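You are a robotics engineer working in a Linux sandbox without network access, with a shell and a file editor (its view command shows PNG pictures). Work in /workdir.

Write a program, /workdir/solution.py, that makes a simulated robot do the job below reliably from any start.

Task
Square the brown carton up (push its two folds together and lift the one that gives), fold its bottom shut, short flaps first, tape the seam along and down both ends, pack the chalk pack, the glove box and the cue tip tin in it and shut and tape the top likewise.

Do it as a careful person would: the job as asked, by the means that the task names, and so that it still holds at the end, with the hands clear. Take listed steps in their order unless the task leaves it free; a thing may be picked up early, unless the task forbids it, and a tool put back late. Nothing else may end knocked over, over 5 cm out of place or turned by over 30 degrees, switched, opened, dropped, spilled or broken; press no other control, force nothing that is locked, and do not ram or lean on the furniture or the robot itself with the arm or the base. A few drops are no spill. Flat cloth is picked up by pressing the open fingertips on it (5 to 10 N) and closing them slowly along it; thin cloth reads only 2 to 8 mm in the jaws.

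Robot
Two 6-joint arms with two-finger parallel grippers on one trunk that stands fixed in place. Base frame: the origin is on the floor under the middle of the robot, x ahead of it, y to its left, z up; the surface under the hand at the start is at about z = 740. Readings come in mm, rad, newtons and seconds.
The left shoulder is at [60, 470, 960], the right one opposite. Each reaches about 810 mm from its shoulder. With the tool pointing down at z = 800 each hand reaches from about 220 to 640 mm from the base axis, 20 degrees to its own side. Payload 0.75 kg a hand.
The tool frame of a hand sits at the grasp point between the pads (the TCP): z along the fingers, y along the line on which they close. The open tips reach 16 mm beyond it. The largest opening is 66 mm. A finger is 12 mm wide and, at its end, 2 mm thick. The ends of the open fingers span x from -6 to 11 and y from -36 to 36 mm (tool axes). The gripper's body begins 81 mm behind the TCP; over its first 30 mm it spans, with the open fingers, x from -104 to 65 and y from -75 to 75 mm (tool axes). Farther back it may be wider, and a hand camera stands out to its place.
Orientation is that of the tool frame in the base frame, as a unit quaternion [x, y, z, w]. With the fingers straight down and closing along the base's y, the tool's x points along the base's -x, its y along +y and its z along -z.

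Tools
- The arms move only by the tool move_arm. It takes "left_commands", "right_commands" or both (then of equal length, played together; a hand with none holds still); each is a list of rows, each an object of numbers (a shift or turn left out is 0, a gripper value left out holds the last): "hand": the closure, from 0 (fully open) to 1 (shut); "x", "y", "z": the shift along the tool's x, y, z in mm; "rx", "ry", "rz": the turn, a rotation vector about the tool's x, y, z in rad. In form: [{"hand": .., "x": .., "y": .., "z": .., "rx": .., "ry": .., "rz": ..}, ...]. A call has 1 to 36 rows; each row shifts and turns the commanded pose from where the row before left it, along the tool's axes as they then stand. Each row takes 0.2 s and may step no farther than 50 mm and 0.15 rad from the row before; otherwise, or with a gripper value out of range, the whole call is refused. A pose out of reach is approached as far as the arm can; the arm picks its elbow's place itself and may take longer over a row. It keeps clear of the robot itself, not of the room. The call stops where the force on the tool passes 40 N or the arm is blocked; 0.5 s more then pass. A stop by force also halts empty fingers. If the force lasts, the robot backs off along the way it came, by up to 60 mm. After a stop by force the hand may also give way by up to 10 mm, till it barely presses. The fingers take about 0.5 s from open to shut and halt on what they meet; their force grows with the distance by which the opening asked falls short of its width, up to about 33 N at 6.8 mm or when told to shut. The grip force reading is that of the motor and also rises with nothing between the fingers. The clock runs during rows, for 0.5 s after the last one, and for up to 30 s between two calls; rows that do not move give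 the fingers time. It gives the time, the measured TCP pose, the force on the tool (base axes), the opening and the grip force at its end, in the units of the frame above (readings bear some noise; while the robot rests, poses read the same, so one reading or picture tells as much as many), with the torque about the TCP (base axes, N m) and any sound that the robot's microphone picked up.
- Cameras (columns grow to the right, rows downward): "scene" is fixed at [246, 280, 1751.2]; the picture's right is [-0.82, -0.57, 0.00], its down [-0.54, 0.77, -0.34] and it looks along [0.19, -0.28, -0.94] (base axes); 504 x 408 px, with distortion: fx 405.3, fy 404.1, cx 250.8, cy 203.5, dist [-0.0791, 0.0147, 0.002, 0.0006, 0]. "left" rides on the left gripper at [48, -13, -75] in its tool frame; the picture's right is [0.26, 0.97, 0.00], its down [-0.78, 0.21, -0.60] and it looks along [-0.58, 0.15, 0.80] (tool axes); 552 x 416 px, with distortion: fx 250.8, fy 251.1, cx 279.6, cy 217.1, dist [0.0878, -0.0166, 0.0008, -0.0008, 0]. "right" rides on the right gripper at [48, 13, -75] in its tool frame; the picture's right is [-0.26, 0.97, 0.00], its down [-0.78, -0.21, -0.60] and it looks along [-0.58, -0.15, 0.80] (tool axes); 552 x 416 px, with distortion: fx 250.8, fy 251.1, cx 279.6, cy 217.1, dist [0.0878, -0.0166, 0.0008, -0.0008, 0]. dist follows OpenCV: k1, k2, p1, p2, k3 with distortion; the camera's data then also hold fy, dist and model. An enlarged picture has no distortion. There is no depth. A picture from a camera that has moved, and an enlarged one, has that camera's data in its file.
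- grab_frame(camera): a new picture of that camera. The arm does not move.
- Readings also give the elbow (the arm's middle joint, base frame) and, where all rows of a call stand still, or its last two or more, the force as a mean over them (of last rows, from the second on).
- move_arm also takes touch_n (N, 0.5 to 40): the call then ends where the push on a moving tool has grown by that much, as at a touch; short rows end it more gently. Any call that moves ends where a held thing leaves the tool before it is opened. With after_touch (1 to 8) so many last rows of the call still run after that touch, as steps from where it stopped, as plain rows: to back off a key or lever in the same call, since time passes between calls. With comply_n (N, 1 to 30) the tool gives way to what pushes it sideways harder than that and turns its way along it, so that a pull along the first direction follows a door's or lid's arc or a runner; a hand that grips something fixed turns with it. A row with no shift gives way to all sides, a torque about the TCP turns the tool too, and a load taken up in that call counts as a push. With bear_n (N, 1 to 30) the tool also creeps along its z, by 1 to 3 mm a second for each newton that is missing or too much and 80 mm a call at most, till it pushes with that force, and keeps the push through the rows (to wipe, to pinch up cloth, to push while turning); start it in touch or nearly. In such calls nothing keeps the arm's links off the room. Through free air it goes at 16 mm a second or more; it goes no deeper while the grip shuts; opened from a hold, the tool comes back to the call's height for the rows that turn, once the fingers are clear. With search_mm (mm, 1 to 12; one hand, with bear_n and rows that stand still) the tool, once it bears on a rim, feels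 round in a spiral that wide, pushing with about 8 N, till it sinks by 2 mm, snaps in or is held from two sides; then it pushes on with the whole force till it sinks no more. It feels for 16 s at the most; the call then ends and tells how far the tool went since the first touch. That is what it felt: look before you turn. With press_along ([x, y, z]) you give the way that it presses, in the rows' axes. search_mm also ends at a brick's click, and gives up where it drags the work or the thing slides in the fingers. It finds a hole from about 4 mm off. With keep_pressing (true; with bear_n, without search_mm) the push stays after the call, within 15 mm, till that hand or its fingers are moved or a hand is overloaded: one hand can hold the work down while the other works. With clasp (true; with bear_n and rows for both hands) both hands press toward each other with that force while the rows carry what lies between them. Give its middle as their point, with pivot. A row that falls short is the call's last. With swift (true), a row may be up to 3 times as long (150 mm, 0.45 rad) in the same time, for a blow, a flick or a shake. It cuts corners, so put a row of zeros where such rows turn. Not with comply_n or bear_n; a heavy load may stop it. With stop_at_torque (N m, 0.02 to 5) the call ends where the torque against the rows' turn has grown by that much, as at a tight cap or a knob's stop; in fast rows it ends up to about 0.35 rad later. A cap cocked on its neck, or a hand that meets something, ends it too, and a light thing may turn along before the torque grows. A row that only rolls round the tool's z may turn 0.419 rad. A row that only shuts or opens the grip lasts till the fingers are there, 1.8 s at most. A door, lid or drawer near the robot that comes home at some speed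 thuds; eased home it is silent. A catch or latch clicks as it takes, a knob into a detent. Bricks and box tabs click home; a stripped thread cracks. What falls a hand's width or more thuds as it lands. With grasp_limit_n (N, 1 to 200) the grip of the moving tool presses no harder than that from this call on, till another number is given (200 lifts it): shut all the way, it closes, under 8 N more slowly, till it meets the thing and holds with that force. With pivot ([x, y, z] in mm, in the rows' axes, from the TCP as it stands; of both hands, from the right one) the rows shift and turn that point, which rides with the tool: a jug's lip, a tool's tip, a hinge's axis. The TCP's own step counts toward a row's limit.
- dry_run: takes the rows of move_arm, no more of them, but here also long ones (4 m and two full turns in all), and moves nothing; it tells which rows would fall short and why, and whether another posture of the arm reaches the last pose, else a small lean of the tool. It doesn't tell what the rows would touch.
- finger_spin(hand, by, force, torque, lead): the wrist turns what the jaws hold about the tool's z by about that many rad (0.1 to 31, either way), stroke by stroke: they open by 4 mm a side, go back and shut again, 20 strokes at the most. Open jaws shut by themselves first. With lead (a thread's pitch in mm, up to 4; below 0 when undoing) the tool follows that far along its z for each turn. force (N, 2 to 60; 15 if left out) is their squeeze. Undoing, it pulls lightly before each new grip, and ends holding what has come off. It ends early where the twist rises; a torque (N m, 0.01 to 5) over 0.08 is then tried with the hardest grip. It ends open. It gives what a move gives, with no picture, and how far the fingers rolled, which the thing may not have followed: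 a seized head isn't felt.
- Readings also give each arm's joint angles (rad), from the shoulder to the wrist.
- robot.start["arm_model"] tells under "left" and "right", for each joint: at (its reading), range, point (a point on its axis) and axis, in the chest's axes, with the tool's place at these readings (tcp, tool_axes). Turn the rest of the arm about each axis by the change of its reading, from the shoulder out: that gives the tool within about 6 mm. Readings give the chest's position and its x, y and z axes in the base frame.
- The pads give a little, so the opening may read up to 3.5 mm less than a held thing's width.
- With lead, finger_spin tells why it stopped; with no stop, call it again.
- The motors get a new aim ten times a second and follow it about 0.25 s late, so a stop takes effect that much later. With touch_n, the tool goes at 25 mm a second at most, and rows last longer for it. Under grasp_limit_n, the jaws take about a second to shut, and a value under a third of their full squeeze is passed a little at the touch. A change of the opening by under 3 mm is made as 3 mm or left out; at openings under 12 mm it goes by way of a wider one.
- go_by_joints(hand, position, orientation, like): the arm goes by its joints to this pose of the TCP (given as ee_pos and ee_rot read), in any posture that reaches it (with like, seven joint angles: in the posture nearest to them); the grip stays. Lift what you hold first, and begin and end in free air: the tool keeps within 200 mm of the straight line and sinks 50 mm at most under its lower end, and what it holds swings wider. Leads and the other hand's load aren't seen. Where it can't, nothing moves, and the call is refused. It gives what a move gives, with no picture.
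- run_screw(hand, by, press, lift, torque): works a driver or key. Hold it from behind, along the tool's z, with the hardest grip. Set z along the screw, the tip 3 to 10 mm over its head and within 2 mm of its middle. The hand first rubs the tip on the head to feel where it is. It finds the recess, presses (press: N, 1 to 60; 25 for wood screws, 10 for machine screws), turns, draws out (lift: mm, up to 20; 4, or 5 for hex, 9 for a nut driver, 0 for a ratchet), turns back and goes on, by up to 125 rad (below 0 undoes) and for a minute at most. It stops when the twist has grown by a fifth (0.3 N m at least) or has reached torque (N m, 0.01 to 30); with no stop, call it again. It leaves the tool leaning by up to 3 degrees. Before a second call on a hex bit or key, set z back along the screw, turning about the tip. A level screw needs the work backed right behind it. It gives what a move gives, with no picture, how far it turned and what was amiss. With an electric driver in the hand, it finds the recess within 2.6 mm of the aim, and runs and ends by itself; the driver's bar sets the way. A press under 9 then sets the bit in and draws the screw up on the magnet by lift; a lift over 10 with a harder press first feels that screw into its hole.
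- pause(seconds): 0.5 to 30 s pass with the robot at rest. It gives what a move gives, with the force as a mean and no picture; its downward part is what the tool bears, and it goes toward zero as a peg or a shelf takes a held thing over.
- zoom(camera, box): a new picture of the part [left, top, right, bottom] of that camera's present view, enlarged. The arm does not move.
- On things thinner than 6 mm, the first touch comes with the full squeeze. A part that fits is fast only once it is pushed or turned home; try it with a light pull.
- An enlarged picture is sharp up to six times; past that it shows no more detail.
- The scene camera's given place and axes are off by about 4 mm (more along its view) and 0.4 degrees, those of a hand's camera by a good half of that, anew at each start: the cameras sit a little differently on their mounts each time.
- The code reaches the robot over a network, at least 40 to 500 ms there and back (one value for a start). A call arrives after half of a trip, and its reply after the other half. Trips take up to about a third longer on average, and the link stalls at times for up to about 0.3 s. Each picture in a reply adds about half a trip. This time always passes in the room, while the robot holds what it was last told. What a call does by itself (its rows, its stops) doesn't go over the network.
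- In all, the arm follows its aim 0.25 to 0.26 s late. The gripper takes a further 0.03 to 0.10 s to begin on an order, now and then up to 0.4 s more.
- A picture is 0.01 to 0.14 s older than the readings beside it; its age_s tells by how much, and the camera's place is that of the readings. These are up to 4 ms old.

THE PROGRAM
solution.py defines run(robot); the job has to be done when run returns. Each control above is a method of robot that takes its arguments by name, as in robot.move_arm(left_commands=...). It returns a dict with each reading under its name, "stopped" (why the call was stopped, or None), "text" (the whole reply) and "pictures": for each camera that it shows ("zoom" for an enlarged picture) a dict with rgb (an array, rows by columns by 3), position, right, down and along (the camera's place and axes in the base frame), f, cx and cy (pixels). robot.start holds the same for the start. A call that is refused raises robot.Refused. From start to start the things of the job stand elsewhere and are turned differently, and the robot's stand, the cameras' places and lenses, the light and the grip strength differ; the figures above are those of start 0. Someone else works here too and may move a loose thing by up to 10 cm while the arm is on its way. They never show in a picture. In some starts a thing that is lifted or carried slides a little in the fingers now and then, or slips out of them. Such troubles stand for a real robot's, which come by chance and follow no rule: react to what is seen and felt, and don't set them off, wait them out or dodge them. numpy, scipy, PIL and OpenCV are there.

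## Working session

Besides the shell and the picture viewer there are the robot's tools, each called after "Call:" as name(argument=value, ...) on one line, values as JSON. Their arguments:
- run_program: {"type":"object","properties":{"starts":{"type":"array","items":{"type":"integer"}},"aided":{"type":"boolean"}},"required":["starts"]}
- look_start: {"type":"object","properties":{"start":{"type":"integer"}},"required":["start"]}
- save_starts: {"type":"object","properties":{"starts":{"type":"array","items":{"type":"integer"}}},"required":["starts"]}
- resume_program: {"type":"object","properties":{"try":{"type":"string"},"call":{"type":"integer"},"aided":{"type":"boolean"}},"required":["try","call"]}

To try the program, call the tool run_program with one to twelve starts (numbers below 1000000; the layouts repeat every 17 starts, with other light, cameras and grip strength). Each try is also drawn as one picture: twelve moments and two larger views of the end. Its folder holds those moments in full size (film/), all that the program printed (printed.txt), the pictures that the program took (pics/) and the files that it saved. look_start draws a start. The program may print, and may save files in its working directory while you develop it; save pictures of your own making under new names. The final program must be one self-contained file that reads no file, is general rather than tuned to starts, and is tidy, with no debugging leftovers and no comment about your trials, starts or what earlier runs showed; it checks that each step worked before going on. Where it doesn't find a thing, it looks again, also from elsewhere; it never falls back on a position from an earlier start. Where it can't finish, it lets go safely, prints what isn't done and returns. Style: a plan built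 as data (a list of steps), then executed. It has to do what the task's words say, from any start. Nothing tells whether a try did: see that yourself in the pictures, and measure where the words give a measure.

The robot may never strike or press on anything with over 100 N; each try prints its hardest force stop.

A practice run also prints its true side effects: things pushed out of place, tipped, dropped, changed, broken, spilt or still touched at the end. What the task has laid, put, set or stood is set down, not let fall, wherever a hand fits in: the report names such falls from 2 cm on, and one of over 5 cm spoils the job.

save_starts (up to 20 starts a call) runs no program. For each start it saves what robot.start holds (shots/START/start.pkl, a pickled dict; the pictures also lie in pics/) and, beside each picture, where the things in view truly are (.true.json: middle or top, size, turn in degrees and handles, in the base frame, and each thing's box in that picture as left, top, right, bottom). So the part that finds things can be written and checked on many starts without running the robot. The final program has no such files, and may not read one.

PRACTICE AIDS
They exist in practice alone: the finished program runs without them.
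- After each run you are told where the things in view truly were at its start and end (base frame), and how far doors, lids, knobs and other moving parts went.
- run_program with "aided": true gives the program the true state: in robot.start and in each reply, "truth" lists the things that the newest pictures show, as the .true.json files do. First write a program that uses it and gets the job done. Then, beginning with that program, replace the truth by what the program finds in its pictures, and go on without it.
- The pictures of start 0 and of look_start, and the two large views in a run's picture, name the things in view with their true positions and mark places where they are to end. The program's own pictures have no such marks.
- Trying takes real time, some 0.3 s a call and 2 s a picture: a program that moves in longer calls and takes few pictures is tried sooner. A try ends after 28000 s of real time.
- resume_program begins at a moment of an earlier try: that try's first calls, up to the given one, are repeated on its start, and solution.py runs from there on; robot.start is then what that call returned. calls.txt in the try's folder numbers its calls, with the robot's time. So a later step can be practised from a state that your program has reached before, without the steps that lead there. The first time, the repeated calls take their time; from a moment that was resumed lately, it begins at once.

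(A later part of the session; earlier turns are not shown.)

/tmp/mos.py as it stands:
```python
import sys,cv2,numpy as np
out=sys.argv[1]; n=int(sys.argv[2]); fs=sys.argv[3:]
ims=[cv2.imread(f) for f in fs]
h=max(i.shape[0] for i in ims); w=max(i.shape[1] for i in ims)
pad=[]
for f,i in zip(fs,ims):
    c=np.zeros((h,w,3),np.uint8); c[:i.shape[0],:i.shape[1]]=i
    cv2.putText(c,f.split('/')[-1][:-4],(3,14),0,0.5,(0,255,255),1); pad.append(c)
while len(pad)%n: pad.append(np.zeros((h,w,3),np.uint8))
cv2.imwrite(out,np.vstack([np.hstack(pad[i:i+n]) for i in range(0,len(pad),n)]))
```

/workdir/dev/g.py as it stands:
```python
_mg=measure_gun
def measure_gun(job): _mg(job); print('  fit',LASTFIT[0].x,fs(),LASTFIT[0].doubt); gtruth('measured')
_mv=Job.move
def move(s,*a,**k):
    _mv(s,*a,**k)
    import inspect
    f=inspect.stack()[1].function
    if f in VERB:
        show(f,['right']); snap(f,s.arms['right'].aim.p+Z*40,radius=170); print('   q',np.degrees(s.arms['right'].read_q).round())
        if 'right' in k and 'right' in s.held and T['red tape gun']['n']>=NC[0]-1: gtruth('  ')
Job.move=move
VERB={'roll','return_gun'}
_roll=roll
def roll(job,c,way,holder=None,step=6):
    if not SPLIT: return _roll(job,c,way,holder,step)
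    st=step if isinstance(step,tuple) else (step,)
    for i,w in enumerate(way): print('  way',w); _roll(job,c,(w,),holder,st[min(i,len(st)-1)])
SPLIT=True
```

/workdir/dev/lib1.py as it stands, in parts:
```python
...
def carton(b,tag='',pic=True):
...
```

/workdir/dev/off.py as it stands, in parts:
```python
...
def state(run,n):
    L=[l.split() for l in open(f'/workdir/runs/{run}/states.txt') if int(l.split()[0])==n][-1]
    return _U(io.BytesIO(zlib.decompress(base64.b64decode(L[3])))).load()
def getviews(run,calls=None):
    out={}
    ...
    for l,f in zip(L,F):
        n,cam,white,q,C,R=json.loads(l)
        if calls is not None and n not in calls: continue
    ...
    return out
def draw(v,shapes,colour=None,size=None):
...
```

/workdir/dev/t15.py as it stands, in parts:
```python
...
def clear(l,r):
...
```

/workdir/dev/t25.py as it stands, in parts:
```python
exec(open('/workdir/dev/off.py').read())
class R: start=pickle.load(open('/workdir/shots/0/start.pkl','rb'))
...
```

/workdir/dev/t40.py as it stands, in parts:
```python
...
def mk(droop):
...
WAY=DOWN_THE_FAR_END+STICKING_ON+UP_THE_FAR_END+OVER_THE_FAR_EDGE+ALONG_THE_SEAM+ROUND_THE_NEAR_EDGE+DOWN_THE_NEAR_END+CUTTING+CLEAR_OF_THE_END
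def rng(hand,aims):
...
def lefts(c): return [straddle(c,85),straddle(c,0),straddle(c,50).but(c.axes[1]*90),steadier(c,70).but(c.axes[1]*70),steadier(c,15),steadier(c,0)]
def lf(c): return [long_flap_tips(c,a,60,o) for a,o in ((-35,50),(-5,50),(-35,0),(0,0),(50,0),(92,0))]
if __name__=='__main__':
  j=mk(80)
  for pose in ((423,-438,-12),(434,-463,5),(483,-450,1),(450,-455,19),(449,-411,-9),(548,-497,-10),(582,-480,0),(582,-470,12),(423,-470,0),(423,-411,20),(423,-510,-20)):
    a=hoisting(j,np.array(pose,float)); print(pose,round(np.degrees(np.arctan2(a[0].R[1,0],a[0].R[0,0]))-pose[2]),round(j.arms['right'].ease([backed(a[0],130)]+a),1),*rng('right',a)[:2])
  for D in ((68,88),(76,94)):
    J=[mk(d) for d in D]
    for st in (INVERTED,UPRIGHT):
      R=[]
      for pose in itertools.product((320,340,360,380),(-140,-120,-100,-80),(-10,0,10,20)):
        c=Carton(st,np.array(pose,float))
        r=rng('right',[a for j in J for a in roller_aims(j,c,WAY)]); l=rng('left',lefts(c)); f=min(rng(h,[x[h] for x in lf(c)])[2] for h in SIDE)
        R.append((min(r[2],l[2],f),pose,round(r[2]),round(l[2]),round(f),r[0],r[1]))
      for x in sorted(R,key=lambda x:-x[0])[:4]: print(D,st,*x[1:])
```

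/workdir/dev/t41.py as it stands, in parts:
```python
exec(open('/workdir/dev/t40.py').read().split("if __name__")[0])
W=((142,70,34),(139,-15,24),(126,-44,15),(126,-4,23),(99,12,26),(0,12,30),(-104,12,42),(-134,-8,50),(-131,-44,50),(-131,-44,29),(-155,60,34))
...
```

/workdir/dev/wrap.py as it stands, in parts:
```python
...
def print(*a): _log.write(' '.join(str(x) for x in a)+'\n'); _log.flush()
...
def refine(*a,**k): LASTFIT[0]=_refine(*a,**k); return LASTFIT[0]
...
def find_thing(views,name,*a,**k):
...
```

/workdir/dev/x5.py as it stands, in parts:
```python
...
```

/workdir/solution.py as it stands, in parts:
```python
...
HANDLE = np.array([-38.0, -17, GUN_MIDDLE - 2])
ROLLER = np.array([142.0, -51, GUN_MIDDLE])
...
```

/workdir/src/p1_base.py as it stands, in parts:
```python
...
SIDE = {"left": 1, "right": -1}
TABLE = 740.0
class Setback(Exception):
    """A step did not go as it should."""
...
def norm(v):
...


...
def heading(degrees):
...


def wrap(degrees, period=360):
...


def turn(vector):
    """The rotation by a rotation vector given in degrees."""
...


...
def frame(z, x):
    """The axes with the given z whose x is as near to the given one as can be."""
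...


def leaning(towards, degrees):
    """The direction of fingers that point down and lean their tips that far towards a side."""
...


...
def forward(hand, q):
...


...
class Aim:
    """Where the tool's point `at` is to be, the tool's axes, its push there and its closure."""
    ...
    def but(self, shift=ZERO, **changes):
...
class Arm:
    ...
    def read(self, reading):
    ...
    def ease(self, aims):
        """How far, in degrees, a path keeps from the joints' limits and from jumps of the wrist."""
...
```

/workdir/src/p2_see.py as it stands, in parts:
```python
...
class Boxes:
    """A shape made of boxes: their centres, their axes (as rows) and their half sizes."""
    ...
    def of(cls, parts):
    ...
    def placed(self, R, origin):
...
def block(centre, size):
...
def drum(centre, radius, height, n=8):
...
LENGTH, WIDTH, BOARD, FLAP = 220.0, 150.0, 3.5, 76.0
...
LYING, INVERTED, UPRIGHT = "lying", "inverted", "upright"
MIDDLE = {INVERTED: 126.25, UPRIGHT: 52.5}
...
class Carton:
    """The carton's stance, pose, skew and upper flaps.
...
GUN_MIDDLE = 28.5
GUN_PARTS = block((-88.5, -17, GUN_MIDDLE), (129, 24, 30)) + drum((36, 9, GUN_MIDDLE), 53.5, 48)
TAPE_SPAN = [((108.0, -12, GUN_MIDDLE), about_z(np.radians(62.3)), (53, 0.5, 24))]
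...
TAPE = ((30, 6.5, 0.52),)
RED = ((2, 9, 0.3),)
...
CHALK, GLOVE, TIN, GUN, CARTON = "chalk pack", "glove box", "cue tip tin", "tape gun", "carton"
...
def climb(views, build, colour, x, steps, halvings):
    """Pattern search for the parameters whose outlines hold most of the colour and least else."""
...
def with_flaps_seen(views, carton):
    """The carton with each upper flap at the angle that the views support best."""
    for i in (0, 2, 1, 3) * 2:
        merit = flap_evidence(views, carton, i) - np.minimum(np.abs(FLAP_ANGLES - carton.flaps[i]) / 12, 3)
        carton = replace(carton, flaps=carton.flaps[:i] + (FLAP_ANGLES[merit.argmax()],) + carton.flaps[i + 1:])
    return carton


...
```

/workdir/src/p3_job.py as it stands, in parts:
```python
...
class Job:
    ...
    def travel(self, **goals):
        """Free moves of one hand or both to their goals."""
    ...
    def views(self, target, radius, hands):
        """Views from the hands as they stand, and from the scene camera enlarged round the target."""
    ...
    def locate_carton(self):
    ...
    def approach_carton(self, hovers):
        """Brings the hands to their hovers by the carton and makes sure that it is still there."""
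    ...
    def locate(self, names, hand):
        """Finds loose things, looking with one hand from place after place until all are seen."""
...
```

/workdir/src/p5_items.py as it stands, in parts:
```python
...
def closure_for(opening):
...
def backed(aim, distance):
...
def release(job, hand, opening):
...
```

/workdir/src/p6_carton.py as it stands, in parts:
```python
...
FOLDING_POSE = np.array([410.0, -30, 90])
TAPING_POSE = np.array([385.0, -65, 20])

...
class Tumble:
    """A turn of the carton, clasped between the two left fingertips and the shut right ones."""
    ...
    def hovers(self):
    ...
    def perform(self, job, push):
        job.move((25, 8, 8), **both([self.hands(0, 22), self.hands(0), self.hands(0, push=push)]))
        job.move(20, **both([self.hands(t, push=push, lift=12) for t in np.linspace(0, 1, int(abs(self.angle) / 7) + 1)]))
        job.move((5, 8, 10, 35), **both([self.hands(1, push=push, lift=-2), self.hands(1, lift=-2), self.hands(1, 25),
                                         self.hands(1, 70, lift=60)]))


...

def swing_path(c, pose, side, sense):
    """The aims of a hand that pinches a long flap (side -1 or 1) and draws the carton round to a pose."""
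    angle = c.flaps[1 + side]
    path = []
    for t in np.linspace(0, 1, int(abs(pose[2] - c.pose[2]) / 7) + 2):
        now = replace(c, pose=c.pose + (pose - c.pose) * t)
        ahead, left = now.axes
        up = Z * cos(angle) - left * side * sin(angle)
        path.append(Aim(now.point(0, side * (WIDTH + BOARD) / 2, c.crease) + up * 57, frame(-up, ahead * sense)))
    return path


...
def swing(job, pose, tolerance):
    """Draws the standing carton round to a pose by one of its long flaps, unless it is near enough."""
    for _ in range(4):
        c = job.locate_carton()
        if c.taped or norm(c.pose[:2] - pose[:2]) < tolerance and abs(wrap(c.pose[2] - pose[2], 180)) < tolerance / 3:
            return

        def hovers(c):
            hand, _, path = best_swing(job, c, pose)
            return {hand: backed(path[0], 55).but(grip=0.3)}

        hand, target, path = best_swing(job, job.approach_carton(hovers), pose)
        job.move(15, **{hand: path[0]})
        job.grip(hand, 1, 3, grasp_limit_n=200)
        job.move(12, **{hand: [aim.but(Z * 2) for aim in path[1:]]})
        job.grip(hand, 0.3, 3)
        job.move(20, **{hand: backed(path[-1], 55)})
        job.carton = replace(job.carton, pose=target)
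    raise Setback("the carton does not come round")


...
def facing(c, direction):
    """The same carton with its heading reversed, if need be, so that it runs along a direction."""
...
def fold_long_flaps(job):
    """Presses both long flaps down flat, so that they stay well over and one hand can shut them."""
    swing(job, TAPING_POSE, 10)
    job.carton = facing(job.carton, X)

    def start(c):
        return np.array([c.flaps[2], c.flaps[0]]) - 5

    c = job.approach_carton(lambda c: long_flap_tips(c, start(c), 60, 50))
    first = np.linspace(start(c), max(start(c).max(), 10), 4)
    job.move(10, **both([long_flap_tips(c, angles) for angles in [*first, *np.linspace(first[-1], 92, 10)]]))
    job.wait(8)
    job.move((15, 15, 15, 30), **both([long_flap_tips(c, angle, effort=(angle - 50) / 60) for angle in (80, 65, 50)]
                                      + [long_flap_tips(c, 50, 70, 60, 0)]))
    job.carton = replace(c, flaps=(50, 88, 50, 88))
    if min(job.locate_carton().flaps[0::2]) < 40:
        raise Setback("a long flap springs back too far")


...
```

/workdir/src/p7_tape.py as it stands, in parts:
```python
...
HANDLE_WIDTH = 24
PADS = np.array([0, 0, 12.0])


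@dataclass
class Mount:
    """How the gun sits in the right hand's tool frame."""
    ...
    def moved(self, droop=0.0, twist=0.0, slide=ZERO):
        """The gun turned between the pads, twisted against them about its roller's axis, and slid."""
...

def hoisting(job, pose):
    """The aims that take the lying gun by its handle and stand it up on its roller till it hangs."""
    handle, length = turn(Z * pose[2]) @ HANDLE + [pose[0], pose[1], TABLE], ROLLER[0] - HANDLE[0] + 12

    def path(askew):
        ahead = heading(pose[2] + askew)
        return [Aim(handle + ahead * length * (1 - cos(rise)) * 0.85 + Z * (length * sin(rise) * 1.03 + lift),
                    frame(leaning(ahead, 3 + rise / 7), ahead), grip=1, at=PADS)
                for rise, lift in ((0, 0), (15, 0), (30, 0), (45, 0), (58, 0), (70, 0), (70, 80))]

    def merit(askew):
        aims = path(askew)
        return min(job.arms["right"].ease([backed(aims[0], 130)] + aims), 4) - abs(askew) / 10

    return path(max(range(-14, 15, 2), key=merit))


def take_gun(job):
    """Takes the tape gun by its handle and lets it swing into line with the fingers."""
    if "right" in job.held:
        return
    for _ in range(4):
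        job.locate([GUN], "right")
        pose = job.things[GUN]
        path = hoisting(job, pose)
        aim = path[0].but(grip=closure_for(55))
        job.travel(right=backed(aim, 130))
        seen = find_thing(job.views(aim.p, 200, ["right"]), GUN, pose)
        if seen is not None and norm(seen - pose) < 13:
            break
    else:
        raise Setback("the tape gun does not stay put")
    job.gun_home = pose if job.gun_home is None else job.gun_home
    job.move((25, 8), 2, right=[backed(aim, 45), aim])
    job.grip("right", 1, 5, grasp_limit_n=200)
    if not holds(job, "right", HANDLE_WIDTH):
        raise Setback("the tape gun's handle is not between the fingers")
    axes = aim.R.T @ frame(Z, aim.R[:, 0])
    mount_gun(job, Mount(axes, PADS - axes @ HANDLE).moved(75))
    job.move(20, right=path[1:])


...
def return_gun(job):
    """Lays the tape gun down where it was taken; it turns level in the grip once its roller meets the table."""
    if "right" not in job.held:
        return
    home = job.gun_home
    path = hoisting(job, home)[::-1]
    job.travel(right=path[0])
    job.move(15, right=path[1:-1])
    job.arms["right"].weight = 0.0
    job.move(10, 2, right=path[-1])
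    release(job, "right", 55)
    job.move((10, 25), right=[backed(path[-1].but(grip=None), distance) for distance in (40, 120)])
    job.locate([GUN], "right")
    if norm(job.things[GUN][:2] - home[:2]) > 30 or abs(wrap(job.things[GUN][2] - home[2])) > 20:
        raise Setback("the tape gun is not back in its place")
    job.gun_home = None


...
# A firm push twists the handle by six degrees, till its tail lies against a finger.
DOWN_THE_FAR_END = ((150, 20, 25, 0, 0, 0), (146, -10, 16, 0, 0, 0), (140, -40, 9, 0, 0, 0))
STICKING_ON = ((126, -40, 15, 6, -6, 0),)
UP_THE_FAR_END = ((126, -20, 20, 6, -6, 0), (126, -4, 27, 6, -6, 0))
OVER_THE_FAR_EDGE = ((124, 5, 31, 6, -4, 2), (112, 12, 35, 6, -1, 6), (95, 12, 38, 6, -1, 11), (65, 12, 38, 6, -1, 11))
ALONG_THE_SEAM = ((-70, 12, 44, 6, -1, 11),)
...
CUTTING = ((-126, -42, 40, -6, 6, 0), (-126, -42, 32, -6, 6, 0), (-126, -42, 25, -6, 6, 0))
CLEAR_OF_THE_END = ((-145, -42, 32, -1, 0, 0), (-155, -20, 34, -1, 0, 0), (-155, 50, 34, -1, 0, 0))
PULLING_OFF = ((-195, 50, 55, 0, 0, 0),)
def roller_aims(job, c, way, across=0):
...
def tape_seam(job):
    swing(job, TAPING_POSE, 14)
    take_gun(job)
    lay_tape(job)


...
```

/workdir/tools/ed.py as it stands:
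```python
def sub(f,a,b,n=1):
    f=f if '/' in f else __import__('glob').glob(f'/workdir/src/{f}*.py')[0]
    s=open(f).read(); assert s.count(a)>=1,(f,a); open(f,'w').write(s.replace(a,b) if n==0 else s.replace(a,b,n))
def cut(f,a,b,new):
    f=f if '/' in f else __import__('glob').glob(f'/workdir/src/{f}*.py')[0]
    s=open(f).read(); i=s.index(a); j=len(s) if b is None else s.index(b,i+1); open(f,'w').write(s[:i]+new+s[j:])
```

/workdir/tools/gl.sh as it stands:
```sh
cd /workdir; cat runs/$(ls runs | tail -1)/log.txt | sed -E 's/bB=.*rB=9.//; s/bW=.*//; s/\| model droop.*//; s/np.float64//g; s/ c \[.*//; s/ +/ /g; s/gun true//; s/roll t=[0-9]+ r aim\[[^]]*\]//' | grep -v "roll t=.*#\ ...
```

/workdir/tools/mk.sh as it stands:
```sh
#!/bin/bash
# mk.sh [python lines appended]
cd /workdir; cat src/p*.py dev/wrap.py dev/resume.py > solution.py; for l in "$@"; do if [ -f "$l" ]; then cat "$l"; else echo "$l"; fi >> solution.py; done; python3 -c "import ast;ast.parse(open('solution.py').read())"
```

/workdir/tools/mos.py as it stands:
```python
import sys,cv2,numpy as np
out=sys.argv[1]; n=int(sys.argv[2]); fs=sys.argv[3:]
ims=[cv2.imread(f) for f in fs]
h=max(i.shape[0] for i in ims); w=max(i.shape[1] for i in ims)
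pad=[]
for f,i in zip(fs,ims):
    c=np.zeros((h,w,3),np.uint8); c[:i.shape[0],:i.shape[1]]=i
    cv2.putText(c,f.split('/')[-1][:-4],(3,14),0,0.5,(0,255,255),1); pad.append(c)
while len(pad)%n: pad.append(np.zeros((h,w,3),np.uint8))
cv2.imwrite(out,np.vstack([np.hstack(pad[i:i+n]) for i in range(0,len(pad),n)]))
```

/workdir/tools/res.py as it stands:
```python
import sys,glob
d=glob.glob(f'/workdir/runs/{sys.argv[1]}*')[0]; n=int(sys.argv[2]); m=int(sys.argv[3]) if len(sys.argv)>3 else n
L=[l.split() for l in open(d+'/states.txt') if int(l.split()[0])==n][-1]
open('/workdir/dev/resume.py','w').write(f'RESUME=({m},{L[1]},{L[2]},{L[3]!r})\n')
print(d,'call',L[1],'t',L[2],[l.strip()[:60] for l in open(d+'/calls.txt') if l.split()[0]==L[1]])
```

```bash
cd /workdir && python3 - <<'EOF'
exec(open('tools/ed.py').read())
cut('p7','def hoisting','def take_gun','''def handle_path(job, pose, stops):
    """Aims over the lying gun's handle, as (forth, up, lean); a little askew if the wrist cannot turn just so."""
    handle = turn(Z * pose[2]) @ HANDLE + [pose[0], pose[1], TABLE]

    def path(askew):
        ahead = heading(pose[2] + askew)
        return [Aim(handle + ahead * forth + Z * up, frame(leaning(ahead, lean), ahead), grip=1, at=PADS)
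                for forth, up, lean in stops]

    return path(max(range(-14, 15, 2), key=lambda askew: min(job.arms["right"].ease(path(askew)), 4) - abs(askew) / 10))


''')
sub('p7','''PADS = np.array([0, 0, 12.0])
''','''PADS = np.array([0, 0, 12.0])
HOISTING = ((-7, 130, 3), (-2, 45, 3), (0, 0, 3), (10, 120, 3), (30, 230, 4), (10, 290, 4))
LAYING_DOWN = ((90, 280, 18), (140, 226, 24), (104, 200, 22), (64, 167, 18), (29, 118, 14), (7, 61, 9), (0, 15, 4), (0, -1, 3),
               (-2, 45, 3), (-7, 130, 3))
''')
cut('p7','        path = hoisting(job, pose)','        if seen is not','''        hover, near, aim, *hoist = handle_path(job, pose, HOISTING)
        job.travel(right=hover.but(grip=closure_for(55)))
        seen = find_thing(job.views(aim.p, 200, ["right"]), GUN, pose)
''')
sub('p7','right=[backed(aim, 45), aim])','right=[near.but(grip=None), aim.but(grip=None)])')
sub('p7','''.moved(75))
    job.move(20, right=path[1:])''','''.moved(72))
    job.move(20, right=hoist)''')
cut('p7','    path = hoisting(job, home)','    job.locate([GUN], "right")\n    if norm(job.things','''    hover, *arc, aim, near, clear = handle_path(job, home, LAYING_DOWN)
    job.travel(right=hover)
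    job.move(15, right=arc)
    job.arms["right"].weight = 0.0
    job.move(6, 2, right=aim)
    release(job, "right", 55)
    job.move((10, 25), right=[near.but(grip=None), clear.but(grip=None)])
''')
sub('p7','((150, 20, 25, 0, 0, 0), (146, -10, 16, 0, 0, 0), (140, -40, 9, 0, 0, 0))','((146, 15, 30, 0, 0, 0), (142, -15, 22, 0, 0, 0), (134, -40, 15, 0, 0, 0))')
sub('p7','((126, -40, 15, 6, -6, 0),)','((126, -40, 17, 6, -6, 0),)')
sub('p7','((126, -20, 20, 6, -6, 0), (126, -4, 27, 6, -6, 0))','((126, -20, 23, 6, -6, 0), (126, -4, 29, 6, -6, 0))')
sub('p7','(124, 5, 31, 6, -4, 2)','(124, 5, 32, 6, -4, 2)')
sub('p7','(-155, -20, 34, -1, 0, 0), (-155, 50, 34, -1, 0, 0))','(-150, -20, 36, -1, 0, 0), (-150, 40, 40, -1, 0, 0))')
cut('dev/t40.py',"if __name__",None,'''if __name__=='__main__':
  j=mk(80)
  for pose in ((423,-438,-12),(434,-463,5),(483,-450,1),(450,-455,19),(449,-411,-9),(548,-497,-10),(582,-480,0),(582,-470,12),(423,-470,0),(423,-411,20),(423,-510,-20),(582,-510,-20)):
    for S in (HOISTING,LAYING_DOWN):
      a=handle_path(j,np.array(pose,float),S); r=rng('right',a); print(pose,round(np.degrees(np.arctan2(a[0].R[1,0],a[0].R[0,0]))-pose[2]),round(j.arms['right'].ease(a),1),r[0][2],r[0][4],end=' | ')
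    print()
  for D in ((63,82),):
    J=[mk(d) for d in D]
    for st in (INVERTED,UPRIGHT):
      R=[]
      for pose in itertools.product((325,340,355,370,385),(-140,-125,-110,-95,-80),(-5,0,5,10,15)):
        if st==UPRIGHT and pose[0]<360: continue
        c=Carton(st,np.array(pose,float))
        r=rng('right',[a for j in J for a in roller_aims(j,c,WAY)]); l=rng('left',lefts(c)); f=min(rng(h,[x[h] for x in lf(c)])[2] for h in SIDE)
        R.append((min(r[2],l[2],f),pose,round(r[2]),round(l[2]),round(f),r[0],r[1],l[0][2]))
      for x in sorted(R,key=lambda x:-x[0])[:7]: print(D,st,*x[1:])
''')
EOF
python3 dev/t40.py
```

```text
(423, -438, -12) 0 12.6 103.70949659664382 27.429045378060874 | (423, -438, -12) 0 12.9 102.24961729713651 27.215063695556175 | 
(434, -463, 5) 2 4.8 101.32095777457761 28.571260437881246 | (434, -463, 5) 2 5.0 99.43809984474129 28.366644069991512 | 
(483, -450, 1) -10 4.0 91.90125320714014 33.39409418096013 | (483, -450, 1) -10 4.2 89.10359391950269 33.21759162394823 | 
(450, -455, 19) 0 17.9 96.54654876220367 31.347557743439364 | (450, -455, 19) 0 18.3 94.61571890234822 31.159212786848578 | 
(449, -411, -9) 0 13.3 98.30685654977187 30.31641305334518 | (449, -411, -9) 0 13.6 96.35622826559147 30.122510714340308 | 
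(548, -497, -10) -4 4.5 76.17247777319574 40.69737881221819 | (548, -497, -10) -4 4.5 71.78869496867613 40.548398330410556 | 
(582, -480, 0) 6 4.2 65.24350504879777 45.19692643251439 | (582, -480, 0) 6 4.1 59.40201468050535 45.05957495485157 | 
(582, -470, 12) 0 10.7 63.272923320902486 46.06201816422425 | (582, -470, 12) 0 10.3 57.40894055640938 45.92640501038608 | 
(423, -470, 0) 6 4.1 103.62133300184857 27.322760948561292 | (423, -470, 0) 6 4.2 101.95557728111822 27.10886586169262 | 
(423, -411, 20) 0 11.2 101.72801761910159 28.464922381975892 | (423, -411, 20) 0 11.5 100.03284930819571 28.258949116232863 | 
(423, -510, -20) 0 8.5 103.63659470812972 27.38303668253338 | (423, -510, -20) 0 8.8 102.05992994790311 27.169206800579538 | 
(582, -510, -20) 0 10.7 65.55432175200718 45.18347004674558 | (582, -510, -20) 0 10.4 60.045225034562186 45.0459150751823 | 
(63, 82) inverted (340, -125, 0) 24 23 28 [ 36. -21.  49. -64.  53. -59.] [124.  24. 122.  16. 102.  39.] 54.672403073321256
(63, 82) inverted (355, -140, 5) 24 22 23 [ 33. -29.  46. -65.  52. -66.] [127.  25. 133.  19.  98.  37.] 48.70579273522813
(63, 82) inverted (325, -125, 0) 22 23 26 [ 37. -21.  53. -63.  54. -58.] [127.  21. 120.  16. 104.  40.] 58.739360330994664
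(63, 82) inverted (340, -140, 0) 24 22 28 [ 34. -24.  53. -63.  53. -61.] [126.  21. 125.  17. 102.  40.] 48.07187175414835
(63, 82) inverted (325, -140, 0) 22 24 26 [ 36. -24.  58. -62.  54. -60.] [128.  18. 123.  16. 104.  41.] 52.66579667431894
(63, 82) inverted (325, -110, 0) 23 22 26 [ 39. -18.  49. -63.  54. -56.] [125.  24. 118.  15. 103.  39.] 64.0951394920905
(63, 82) inverted (340, -125, 5) 24 27 21 [ 36. -26.  46. -65.  53. -64.] [127.  25. 129.  18.  99.  38.] 59.24721361410315
(63, 82) upright (385, -110, 10) 23 19 17 [ 34. -30.  45. -78.  37. -74.] [118.  35. 146.  21.  87.  51.] 62.4415096894198
(63, 82) upright (385, -95, 10) 17 18 16 [ 36. -27.  39. -79.  37. -72.] [117.  38. 143.  21.  90.  51.] 67.32590001824262
(63, 82) upright (385, -125, 10) 28 18 16 [ 33. -33.  50. -76.  38. -76.] [120.  32. 148.  22.  85.  51.] 56.999906421704935
(63, 82) upright (370, -125, 5) 32 16 21 [ 34. -25.  58. -72.  38. -70.] [122.  27. 140.  20.  85.  53.] 56.924194970475575
(63, 82) upright (385, -125, 5) 31 16 22 [ 33. -26.  53. -74.  38. -70.] [119.  30. 141.  20.  84.  52.] 52.26555391882551
(63, 82) upright (385, -140, 10) 27 15 16 [ 31. -36.  55. -75.  38. -78.] [123.  29. 151.  23.  83.  51.] 50.77838000570603
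(63, 82) upright (370, -140, 5) 32 15 21 [ 32. -28.  62. -71.  38. -72.] [124.  25. 142.  21.  86.  53.] 50.67087884509666
```

```bash
cd /workdir && python3 - <<'EOF'
exec(open('tools/ed.py').read())
sub('p6','TAPING_POSE = np.array([385.0, -65, 20])','TAPING_POSE = {INVERTED: np.array([342.0, -125, 3]), UPRIGHT: np.array([372.0, -120, 5])}')
sub('p6','    swing(job, TAPING_POSE, 10)','    swing(job, TAPING_POSE[job.carton.stance], 12)')
sub('p6','int(abs(self.angle) / 7) + 1)','int(abs(self.angle) / 7) + 2)')
sub('p6','''def swing_path(''','''def stands_at(c, pose, tolerance):
    return norm(c.pose[:2] - pose[:2]) < tolerance and abs(wrap(c.pose[2] - pose[2], 180)) < tolerance / 3


def carry(job, pose, tolerance):
    """Lifts the standing carton over to a pose by its long walls, unless it is near enough."""
    def plan(c):
        return Tumble(facing(c, X).pose, pose, WIDTH / 2 + BOARD, 5, 0, 0, (25,), lambda t: MIDDLE[c.stance])

    for _ in range(3):
        job.carton = facing(job.locate_carton(), X)
        if stands_at(job.carton, pose, tolerance):
            return
        plan(job.approach_carton(lambda c: plan(c).hovers())).perform(job, 10)
        job.carton = replace(job.carton, pose=pose)
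    raise Setback("the carton does not come to its place")


def swing_path(''')
sub('p6','if c.taped or norm(c.pose[:2] - pose[:2]) < tolerance and abs(wrap(c.pose[2] - pose[2], 180)) < tolerance / 3:','if stands_at(c, pose, tolerance):')
sub('p7','    swing(job, TAPING_POSE, 14)','    carry(job, TAPING_POSE[job.carton.stance], 18)')
EOF
sed -i "s/^_mg=measure_gun/_mg=measure_gun\n_tg=take_gun\ndef take_gun(job): _tg(job); print('  grip N',job.robot.last['right_grasp_force']); job.views(job.arms['right'].aim.p-Z*80,200,()); gtruth('taken')/" dev/g.py; for r in 058 059; do cut -d' ' -f1,2 runs/$r*/states.txt | tr '\n' ','; done; python3 tools/res.py 059 15; tools/mk.sh dev/x2.py dev/x5.py dev/g.py "LAST=18"; cat dev/x2.py | head -30; cat dev/y.py
```

```text
11 317,12 339,13 362,12 340,13 372,14 397,15 426,16 454,17 483,/workdir/runs/059_start14 call 426 t 648.0 ['426 648.3 s grab_frame']
_grip=Job.grip
def grip(s,hand,closure,*a,**k):
    if closure==1: show('pre',[hand])
    _grip(s,hand,closure,*a,**k)
    if closure==1: print('  gripped',s.arms[hand].opening)
Job.grip=grip
_wait=Job.wait
def wait(s,t): show('w'); snap('w'); _wait(s,t)
Job.wait=wait
def gbj(job):
    for h,a in job.arms.items():
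        show('before',[h]); L=job.robot.last; t=job.robot.t
        r=job.take(job.robot.go_by_joints(hand=h,position=list(L[h+'_ee_pos']),orientation=list(L[h+'_ee_rot']),like=list(L[h+'_joint angles'])))
        print('way gbj',job.robot.t-t,np.array(r[h+'_ee_pos'])-L[h+'_ee_pos'],r['text'][:100].replace('\n','|'))
        a.command=np.array(L[h+'_ee_pos'],float),Rotation.from_quat(L[h+'_ee_rot']).as_matrix()
        job.move(10,**{h:a.aim.but(Z*30)}); show('way after',[h])
PLAN[18]=Step('insp',lambda j:print('way',untaped_parts(j)),())
PLAN[19]=Step('gbj',gbj,())
```

```bash
cd /workdir && echo "PLAN[18]=Step('insp',lambda j:print('way',untaped_parts(j)),())" > dev/y.py; tools/mk.sh dev/x5.py dev/g.py dev/y.py "LAST=18"
```

```text
(no output)
```

Call:
resume_program(try="059_start14", call=426, aided=true)

```text
start 14: the program ran to its end; ended at 737 s after 55 calls; force stops 0; side effects: none; picture: runs/066_start14/film.png
truly, at the start (base frame, mm): brown carton middle [351.0, -79.0, 742.0], turned -67.0 degrees; chalk pack middle [354.0, 232.0, 753.0], turned -168.0 degrees; brown carton inside top [310.0, -96.0, 818.0], turned -67.0 degrees; glove box middle [481.0, 130.0, 756.0], turned 114.0 degrees; cue tip tin middle [527.0, -5.0, 752.0], turned 6.0 degrees; brown carton front bottom flap middle [269.0, -113.0, 742.0], turned to 0.0 degrees (shut 90.0, open 0.0); brown carton left bottom flap middle [260.0, -79.0, 748.0], turned to 0.0 degrees (shut 90.0, open 0.0); brown carton left wall middle [338.0, -47.0, 748.0], turned to 2.0 degrees (shut 90.0, open 0.0); brown carton back wall middle [409.0, -218.0, 751.0], turned to 178.0 degrees (shut 90.0, open 0.0); brown carton back bottom flap middle [327.0, -252.0, 751.0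], turned to 0.0 degrees (shut 90.0, open 0.0); brown carton left top flap middle [416.0, -14.0, 748.0], turned to 0.0 degrees (shut 90.0, open 0.0); brown carton front top flap middle [434.0, -45.0, 742.0], turned to 0.0 degrees (shut 90.0, open 0.0); brown carton right bottom flap middle [344.0, -283.0, 744.0], turned to -0.0 degrees (shut 90.0, open 0.0); brown carton right wall middle [423.0, -250.0, 744.0], turned to 2.0 degrees (shut 90.0, open 0.0); brown carton back top flap middle [491.0, -184.0, 751.0], turned to 0.0 degrees (shut 90.0, open 0.0); brown carton right top flap middle [501.0, -218.0, 744.0], turned to -0.0 degrees (shut 90.0, open 0.0)
truly, at the end (base frame, mm): brown carton middle [364.0, -36.0, 792.0], turned 6.0 degrees; red tape gun middle [547.0, -499.0, 769.0], turned -10.0 degrees; brown carton back wall middle [385.0, -188.0, 792.0], turned to 92.6 degrees (shut 90.0, open 0.0); brown carton back top flap middle [383.0, -159.0, 868.0], turned to 49.8 degrees (shut 90.0, open 0.0); brown carton front top flap middle [367.0, -66.0, 866.0], turned to 52.8 degrees (shut 90.0, open 0.0); brown carton back bottom flap middle [382.0, -150.0, 742.0], turned to 90.0 degrees (shut 90.0, open 0.0); brown carton right top flap middle [448.0, -107.0, 840.0], turned to 88.8 degrees (shut 90.0, open 0.0); brown carton right wall middle [486.0, -101.0, 792.0], turned to 87.4 degrees (shut 90.0, open 0.0); brown carton left top flap middle [301.0, -118.0, 840.0], turned to 89.2 degrees (shut 90.0, open 0.0); brown carton left wall middle [263.0, -123.0, 792.0], turned to 87.4 degrees (shut 90.0, open 0.0)
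truly, parts that move: brown carton front bottom flap turns from 90 (shut) to 0 (open) degrees: 0 at the start, 0 to 90.2 on the way, 90 at the end; brown carton left bottom flap turns from 90 (shut) to 0 (open) degrees: 0 at the start, 0 to 89.9 on the way, 89.7 at the end; brown carton left wall turns from 90 (shut) to 0 (open) degrees: 2 at the start, 2 to 87.4 on the way, 87.4 at the end; brown carton back wall turns from 90 (shut) to 0 (open) degrees: 178 at the start, 92.6 to 178 on the way, 92.6 at the end; brown carton back bottom flap turns from 90 (shut) to 0 (open) degrees: 0 at the start, 0 to 90.1 on the way, 90 at the end; brown carton left top flap turns from 90 (shut) to 0 (open) degrees: 0 at the start, 0 to 150.3 on the way, 89.2 at the end; brown carton front top flap turns from 90 (shut) to 0 (open) degrees: 0 at the start, -24.7 to 90.3 on the way, 52.8 at the end; brown carton right bottom flap turns from 90 (shut) to 0 (open) degrees: -0 at the start, -0 to 89.8 on the way, 89.7 at the end
```

```bash
cd /workdir && tools/gl.sh 230; grep -h "taken\|measured\|fit" runs/$(ls runs | tail -1)/log.txt
```

```text
== 15 fold the top's long flaps t=648 #427 
carton #430 [406.1 -31.6 89.9 87.7 -19.5 87. -23.7 87. ] n328 s0.96 d1.1 err [-1.7 4.4 -0.1] lB=90 rB=90 bt=-22 ft=-23 lt=89 rt=89 
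carton #434 [403.1 -31.1 89.9 87.3 -20.1 87. -23.1 87. ] n268 s0.96 d0.9 err [-4.7 4.9 -0.1] bt=-22 ft=-23 lt=89 rt=89 
carton #443 [ 373.2 -111.9 5.4 87.3 -21.6 81. -23.8 87. ] n271 s0.96 d1.2 err [ 1.2 0.4 -0.6] bt=-22 ft=-23 lt=89 rt=89 
carton #447 [ 372.2 -112.4 5.7 87.6 -22. 81. -23.1 90. ] n98 s0.92 d0.5 err [ 0.2 -0.1 -0.3] bt=-22 ft=-23 lt=89 rt=89 
carton #454 [ 372.6 -111.7 5.6 87.3 51.8 99. 52.7 -7.6] n225 s0.94 d1.3 err [ 0.5 0.6 -0.4] bB=90 fB=90 bt=50 ft=53 lt=89 rt=89 
== 16 tape the top t=695 #454 
carton #457 [ 372.5 -111.8 5.6 87.3 51.8 99. 52.6 -7.5] n247 s0.95 d1.3 err [ 0.4 0.6 -0.4] bB=90 fB=90 bt=50 ft=53 lt=89 rt=89 
tape gun #460 [ 548.6 -497.4 -10.1] n178 s0.83 d1.5 err [ 1.6 1.6 -0.1] 
tape gun #463 None n81 s0.57 d1.0 err None [547.0, -499.0, 769.0] 
tape gun #466 [ 548.1 -497.3 -9.9] n199 s0.92 d1.5 err [1.1 1.7 0.1] 
tape gun #469 None n102 s0.60 d0.9 err None [547.0, -499.0, 769.0] 
tape gun #472 [ 548.2 -497.4 -9.9] n200 s0.93 d1.5 err [1.2 1.6 0.1] 
tape gun #475 None n70 s0.55 d3.0 err None [547.0, -499.0, 769.0] 
tape gun #478 [ 548.2 -497.4 -10. ] n172 s0.80 d1.5 err [ 1.2 1.6 -0. ] 
tape gun #481 None n107 s0.62 d0.9 err None [547.0, -499.0, 769.0] tape_seam <take_gun <take_gun EXC <run_path>.Setback: the
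tape gun does not stay put 
```

```bash
cd /workdir && ls runs/066*/pics | grep png | tail -12 | tr '\n' ' '; python3 tools/mos.py /tmp/a.png 2 $(ls runs/066*/pics/*.png | tail -2)
```

```text
525_zoom.png 526_right.png 528_zoom.png 529_right.png 531_zoom.png 532_right.png 535_zoom.png 536_right.png 538_zoom.png 539_right.png 541_zoom.png 542_right.png 
```

View /tmp/a.png

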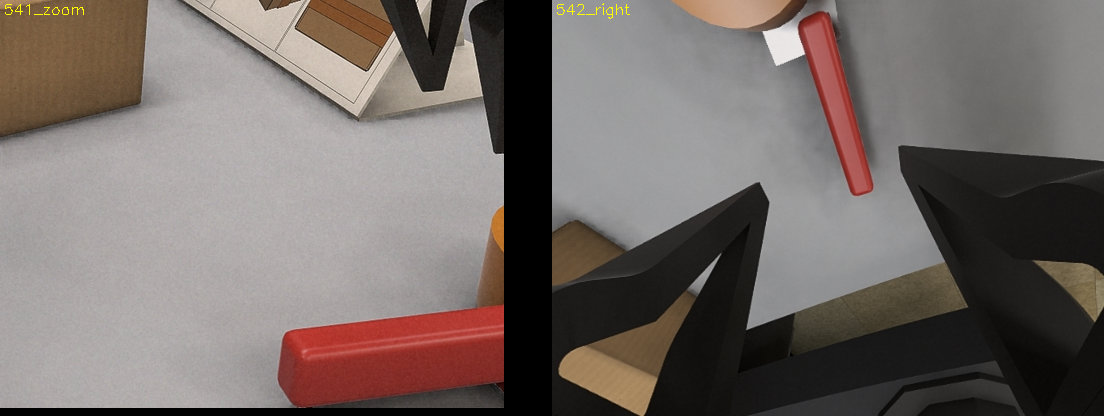

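```bash
cd /workdir && python3 - <<'EOF'
exec(open('tools/ed.py').read())
sub('p2','GUN_PARTS = block((-88.5, -17, GUN_MIDDLE), (129, 24, 30)) + drum','GUN_PARTS = block((-88.5, -17, GUN_MIDDLE), (128, 24, 24)) + block((-88.5, -17, GUN_MIDDLE), (126, 18, 30)) \\\n    + drum')
sub('p7','HOISTING = ((-7, 130, 3), (-2, 45, 3)','HOISTING = ((60, 160, 8), (-2, 55, 3)')
sub('p2','''    for i in (0, 2, 1, 3) * 2:
''','''    for i in (0, 2) * 2 if min(carton.flaps[0::2]) > 35 else (0, 2, 1, 3) * 2:
''')
EOF
python3 tools/res.py 066 16; tools/mk.sh dev/x5.py dev/g.py dev/y.py "LAST=18" "_ts=tape_seam
def ts(job): job.carton=replace(job.carton,flaps=(52,88,52,88)); _ts(job)
PLAN[16]=Step('tape',ts,())"
```

```text
/workdir/runs/066_start14 call 454 t 694.8 ['454 695.1 s grab_frame']
```

Call:
resume_program(try="066_start14", call=454, aided=true)

```text
start 14: the program ran to its end; ended at 720 s after 18 calls; force stops 0; side effects: tape gun is still touched; picture: runs/067_start14/film.png
truly, at the start (base frame, mm): brown carton middle [351.0, -79.0, 742.0], turned -67.0 degrees; chalk pack middle [354.0, 232.0, 753.0], turned -168.0 degrees; brown carton inside top [310.0, -96.0, 818.0], turned -67.0 degrees; glove box middle [481.0, 130.0, 756.0], turned 114.0 degrees; cue tip tin middle [527.0, -5.0, 752.0], turned 6.0 degrees; brown carton front bottom flap middle [269.0, -113.0, 742.0], turned to 0.0 degrees (shut 90.0, open 0.0); brown carton left bottom flap middle [260.0, -79.0, 748.0], turned to 0.0 degrees (shut 90.0, open 0.0); brown carton left wall middle [338.0, -47.0, 748.0], turned to 2.0 degrees (shut 90.0, open 0.0); brown carton back wall middle [409.0, -218.0, 751.0], turned to 178.0 degrees (shut 90.0, open 0.0); brown carton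 back bottom flap middle [327.0, -252.0, 751.0], turned to 0.0 degrees (shut 90.0, open 0.0); brown carton left top flap middle [416.0, -14.0, 748.0], turned to 0.0 degrees (shut 90.0, open 0.0); brown carton front top flap middle [434.0, -45.0, 742.0], turned to 0.0 degrees (shut 90.0, open 0.0); brown carton right bottom flap middle [344.0, -283.0, 744.0], turned to -0.0 degrees (shut 90.0, open 0.0); brown carton right wall middle [423.0, -250.0, 744.0], turned to 2.0 degrees (shut 90.0, open 0.0); brown carton back top flap middle [491.0, -184.0, 751.0], turned to 0.0 degrees (shut 90.0, open 0.0); brown carton right top flap middle [501.0, -218.0, 744.0], turned to -0.0 degrees (shut 90.0, open 0.0)
truly, at the end (base frame, mm): brown carton middle [364.0, -36.0, 792.0], turned 6.0 degrees; chalk pack middle [456.0, -99.0, 760.0], turned -85.0 degrees; glove box middle [401.0, -96.0, 762.0], turned -89.0 degrees; brown carton front top flap middle [367.0, -66.0, 866.0], turned to 52.8 degrees (shut 90.0, open 0.0); brown carton back top flap middle [383.0, -159.0, 868.0], turned to 49.8 degrees (shut 90.0, open 0.0); red tape gun middle [511.0, -320.0, 1008.0], turned -18.0 degrees; brown carton left top flap middle [301.0, -118.0, 840.0], turned to 89.2 degrees (shut 90.0, open 0.0); brown carton right top flap middle [448.0, -107.0, 840.0], turned to 88.8 degrees (shut 90.0, open 0.0); brown carton left wall middle [263.0, -123.0, 792.0], turned to 87.4 degrees (shut 90.0, open 0.0); brown carton back wall middle [385.0, -188.0, 792.0], turned to 92.6 degrees (shut 90.0, open 0.0); brown carton right wall middle [486.0, -101.0, 792.0], turned to 87.4 degrees (shut 90.0, open 0.0); brown carton back bottom flap middle [382.0, -150.0, 742.0], turned to 90.0 degrees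 (shut 90.0, open 0.0); brown carton right bottom flap middle [448.0, -107.0, 745.0], turned to 89.7 degrees (shut 90.0, open 0.0); leaflet middle [736.0, -53.0, 873.0], turned -91.0 degrees
truly, parts that move: brown carton front bottom flap turns from 90 (shut) to 0 (open) degrees: 0 at the start, 0 to 90 on the way, 90 at the end; brown carton left bottom flap turns from 90 (shut) to 0 (open) degrees: 0 at the start, 0 to 89.7 on the way, 89.7 at the end; brown carton left wall turns from 90 (shut) to 0 (open) degrees: 2 at the start, 2 to 87.4 on the way, 87.4 at the end; brown carton back wall turns from 90 (shut) to 0 (open) degrees: 178 at the start, 92.6 to 178 on the way, 92.6 at the end; brown carton back bottom flap turns from 90 (shut) to 0 (open) degrees: 0 at the start, 0 to 90 on the way, 90 at the end; brown carton left top flap turns from 90 (shut) to 0 (open) degrees: 0 at the start, 0 to 90 on the way, 89.2 at the end; brown carton front top flap turns from 90 (shut) to 0 (open) degrees: 0 at the start, -23.3 to 90.3 on the way, 52.8 at the end; brown carton right bottom flap turns from 90 (shut) to 0 (open) degrees: -0 at the start, -0 to 89.7 on the way, 89.7 at the end
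```

```bash
cd /workdir && tools/gl.sh 230; grep -h "taken\|measured\|fit" runs/$(ls runs | tail -1)/log.txt
```

```text
== 16 tape t=695 #455 
carton #458 [ 372.8 -111.9 5.6 87.4 51.9 88. 52.7 88. ] n254 s0.97 d1.2 err [ 0.8 0.4 -0.4] bt=50 ft=53 lt=89 rt=89 
tape gun #461 [ 548.5 -497.6 -10.1] n169 s0.81 d1.5 err [ 1.5 1.4 -0.1] 
tape gun #464 [ 548.9 -501.1 -11.5] n94 s0.64 d1.1 err [ 1.9 -2.1 -1.5] grip N 24.6 taken droop 63.2 swing -0.0 
carton #471 [ 371.1 -111.2 5.8 87.3 49.5 88. 52.6 88. ] n162 s0.94 d0.8 err [-0.9 1.1 -0.2] bt=50 ft=53 lt=89 rt=89 ts <tape_seam <lay_tape <measure_gun <measure_gun EXC <run_path>.Setback: the
tape gun is not to be seen in the hand 
  taken gun true droop 63.2 swing -0.0 c [-39.6  16.3  75.1] roller [-103.6  -34.8  201.8] | model droop 75.0 c [-19.7  17.   85.4] roller [-56.4 -34.  222.6] op 21.6
```

```bash
cd /workdir && ls runs/067*/pics | grep png | tr '\n' ' '; python3 tools/mos.py /tmp/a.png 3 $(ls runs/067*/pics/*right.png | tail -2) $(ls runs/067*/pics/*zoom.png | tail -1); cat dev/off.py | head -20
```

```text
516_right.png 517_scene.png 518_zoom.png 519_left.png 520_right.png 522_zoom.png 523_right.png 525_zoom.png 526_right.png 530_zoom.png 532_zoom.png 533_left.png 534_right.png import pickle,json,glob,time,sys,base64,zlib,io
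exec(''.join(open(f).read() for f in sorted(glob.glob('/workdir/src/p*.py'))))
np.set_printoptions(precision=2,suppress=True,linewidth=200)
def loadpic(f):
    d=json.load(open(f[:-4]+'.json')); d={k:(np.array(v) if isinstance(v,list) else v) for k,v in d.items()}
    d['rgb']=cv2.imread(f)[...,::-1].copy(); return d
class _U(pickle.Unpickler):
    def persistent_load(s,i): return None if i in('robot','none') else globals()[i[1:]]
def state(run,n):
    L=[l.split() for l in open(f'/workdir/runs/{run}/states.txt') if int(l.split()[0])==n][-1]
    return _U(io.BytesIO(zlib.decompress(base64.b64decode(L[3])))).load()
def getviews(run,calls=None):
    out={}
    L=open(f'/workdir/runs/{run}/views.txt').readlines(); F=sorted(glob.glob(f'/workdir/runs/{run}/pics/*.png'),key=lambda g:int(g.split('/')[-1].split('_')[0]))[-len(L):]
    for l,f in zip(L,F):
        n,cam,white,q,C,R=json.loads(l)
        if calls is not None and n not in calls: continue
        v=View(cam,loadpic(f),np.array(white),None if q is None else np.array(q)); v.C,v.R=np.array(C),np.array(R); out[n]=v
    return out
def draw(v,shapes,colour=None,size=None):
```

View /tmp/a.png

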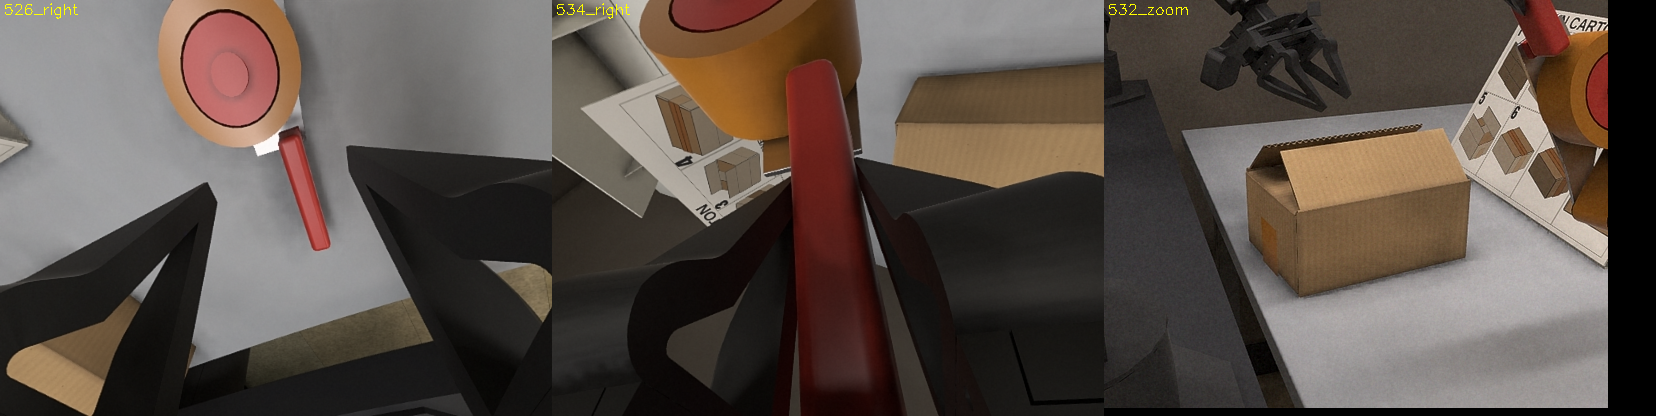

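```bash
cd /workdir && sed -n 20,40p dev/off.py; cat > dev/t42.py <<'EOF'
exec(open('/workdir/dev/off.py').read())
off=state('067_start14',16).arms['right'].offset
F=np.diag([-1,-1,1.])
def rep(m): return f"droop {m.droop:.1f} c {F@(m.origin+m.axes@[0,0,28.5])} roller {F@(m.origin+m.axes@ROLLER)}"
ROLL=drum((36, 9, GUN_MIDDLE), 53.5, 48)
ims=[]
for run,n,truth in (('067_start14',472,'63.2 c [-39.6  16.3  75.1] roller [-103.6  -34.8  201.8]'),('065_start14',470,'85 c [-24.6 15.4 84.7] roller [-37. -37.2 225.6]')):
    V=getviews(run); v=V[n if n in V else max(V)]; p,R=forward('right',v.joints+off); print(run,truth)
    axes=np.diag([1.,-1,-1]); m0=Mount(axes,PADS-axes@HANDLE).moved(72)
    if run[2]=='5': m0=m0.moved(slide=np.array([8,0,12.]))
    for name,parts,colour in (('all',GUN_PARTS+TAPE_SPAN,RED+TAPE),('roll',ROLL,TAPE),('roll+front',ROLL+block((-40,-17,28.5),(30,24,24))+block((-40,-17,28.5),(28,18,30)),RED+TAPE)):
        shape=Boxes.of(parts)
        def build(x):
            m=m0.moved(x[0],x[1],np.array(x[2:])); return shape.placed(R@m.axes,p+R@m.origin)
        t=time.time(); x,_=climb([v],build,colour,np.zeros(5),(6,2,0,0,0),4)
        fit=refine([v],build,colour,x,(10,2,2,1,1.5),spacing=4)
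        print(' ',name,x[:2],fit.x,fit.edges,round(fit.share,2),fit.doubt[0],rep(m0.moved(fit.x[0],0,fit.x[2:])),round(time.time()-t,1))
        if name!='roll+front': ims.append(draw(v,[build(fit.x)]))
cv2.imwrite('/tmp/a.png',np.vstack([np.hstack(ims[:2]),np.hstack(ims[2:])]))
EOF
python3 dev/t42.py
```

```text
def draw(v,shapes,colour=None,size=None):
    im=np.clip(v.rgb[...,::-1]*140,0,255).astype(np.uint8).copy()
    for sh in shapes:
        for b in v.project(sh.corners()): cv2.polylines(im,[np.round(cv2.convexHull(b.astype(np.float32))*8).astype(np.int32)],True,(255,255,0),1,cv2.LINE_AA,3)
    if colour is not None:
        m=v.vote(colour); im[m>0.5]=im[m>0.5]//2+np.array([0,0,127],np.uint8)
    return cv2.resize(im,size or (504,400))
def sheet(ims,n=3):
    ims=list(ims)
    while len(ims)%n: ims.append(np.zeros_like(ims[0]))
    cv2.imwrite('/tmp/m1.png',np.vstack([np.hstack(ims[i:i+n]) for i in range(0,len(ims),n)]))
067_start14 63.2 c [-39.6  16.3  75.1] roller [-103.6  -34.8  201.8]
  all [0.75 2.  ] [-0.41  1.48  2.22 -0.   -0.9 ] 23 0.56 1.1526503926392728 droop 71.6 c [-23.85  17.    86.5 ] roller [-68.68 -34.   221.24] 0.1
  roll [2.25 2.  ] [-0.61  1.38  1.94  0.04 -0.3 ] 20 0.67 1.223810101384586 droop 71.4 c [-24.59  17.04  85.96] roller [-69.91 -33.96 220.53] 0.0
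  roll+front [-0.75  2.  ] [-0.27  0.79  1.87  1.07 -0.15] 28 0.68 1.1245338714549693 droop 71.7 c [-24.27  18.07  85.99] roller [-68.78 -32.93 220.83] 0.0
065_start14 85 c [-24.6 15.4 84.7] roller [-37. -37.2 225.6]
  all [27.75 -6.  ] [28.09 -5.88 -0.05  0.11  0.09] 14 0.88 0.9846676800292364 droop 100.1 c [ 2.8  17.11 96.77] roller [ 27.66 -33.89 236.57] 0.1
  roll [-60.  -8.] [-60.  -8.   0.   0.   0.] 0 0.0 10.0 droop 12.0 c [-84.66  17.    17.73] roller [-223.56  -34.     47.25] 0.0
  roll+front [-4.5 36.5] [-4.64 35.91 -0.12 -0.07  0.18] 9 0.75 0.8512146208406205 droop 67.4 c [-43.53  16.93  84.73] roller [-98.18 -34.07 215.79] 0.0
```

```bash
cd /workdir && cat >> dev/t42.py <<'EOF'
V=getviews('067_start14'); v=V[max(V)]; p,R=forward('right',v.joints+off); print(list(V),F@R.T@(np.array([511,-320,1008])-p))
EOF
python3 dev/t42.py | tail -1
```

```text
[455, 456, 457, 458, 460, 461, 463, 464, 468, 470, 471, 472] [-38.93  19.35  76.45]
```

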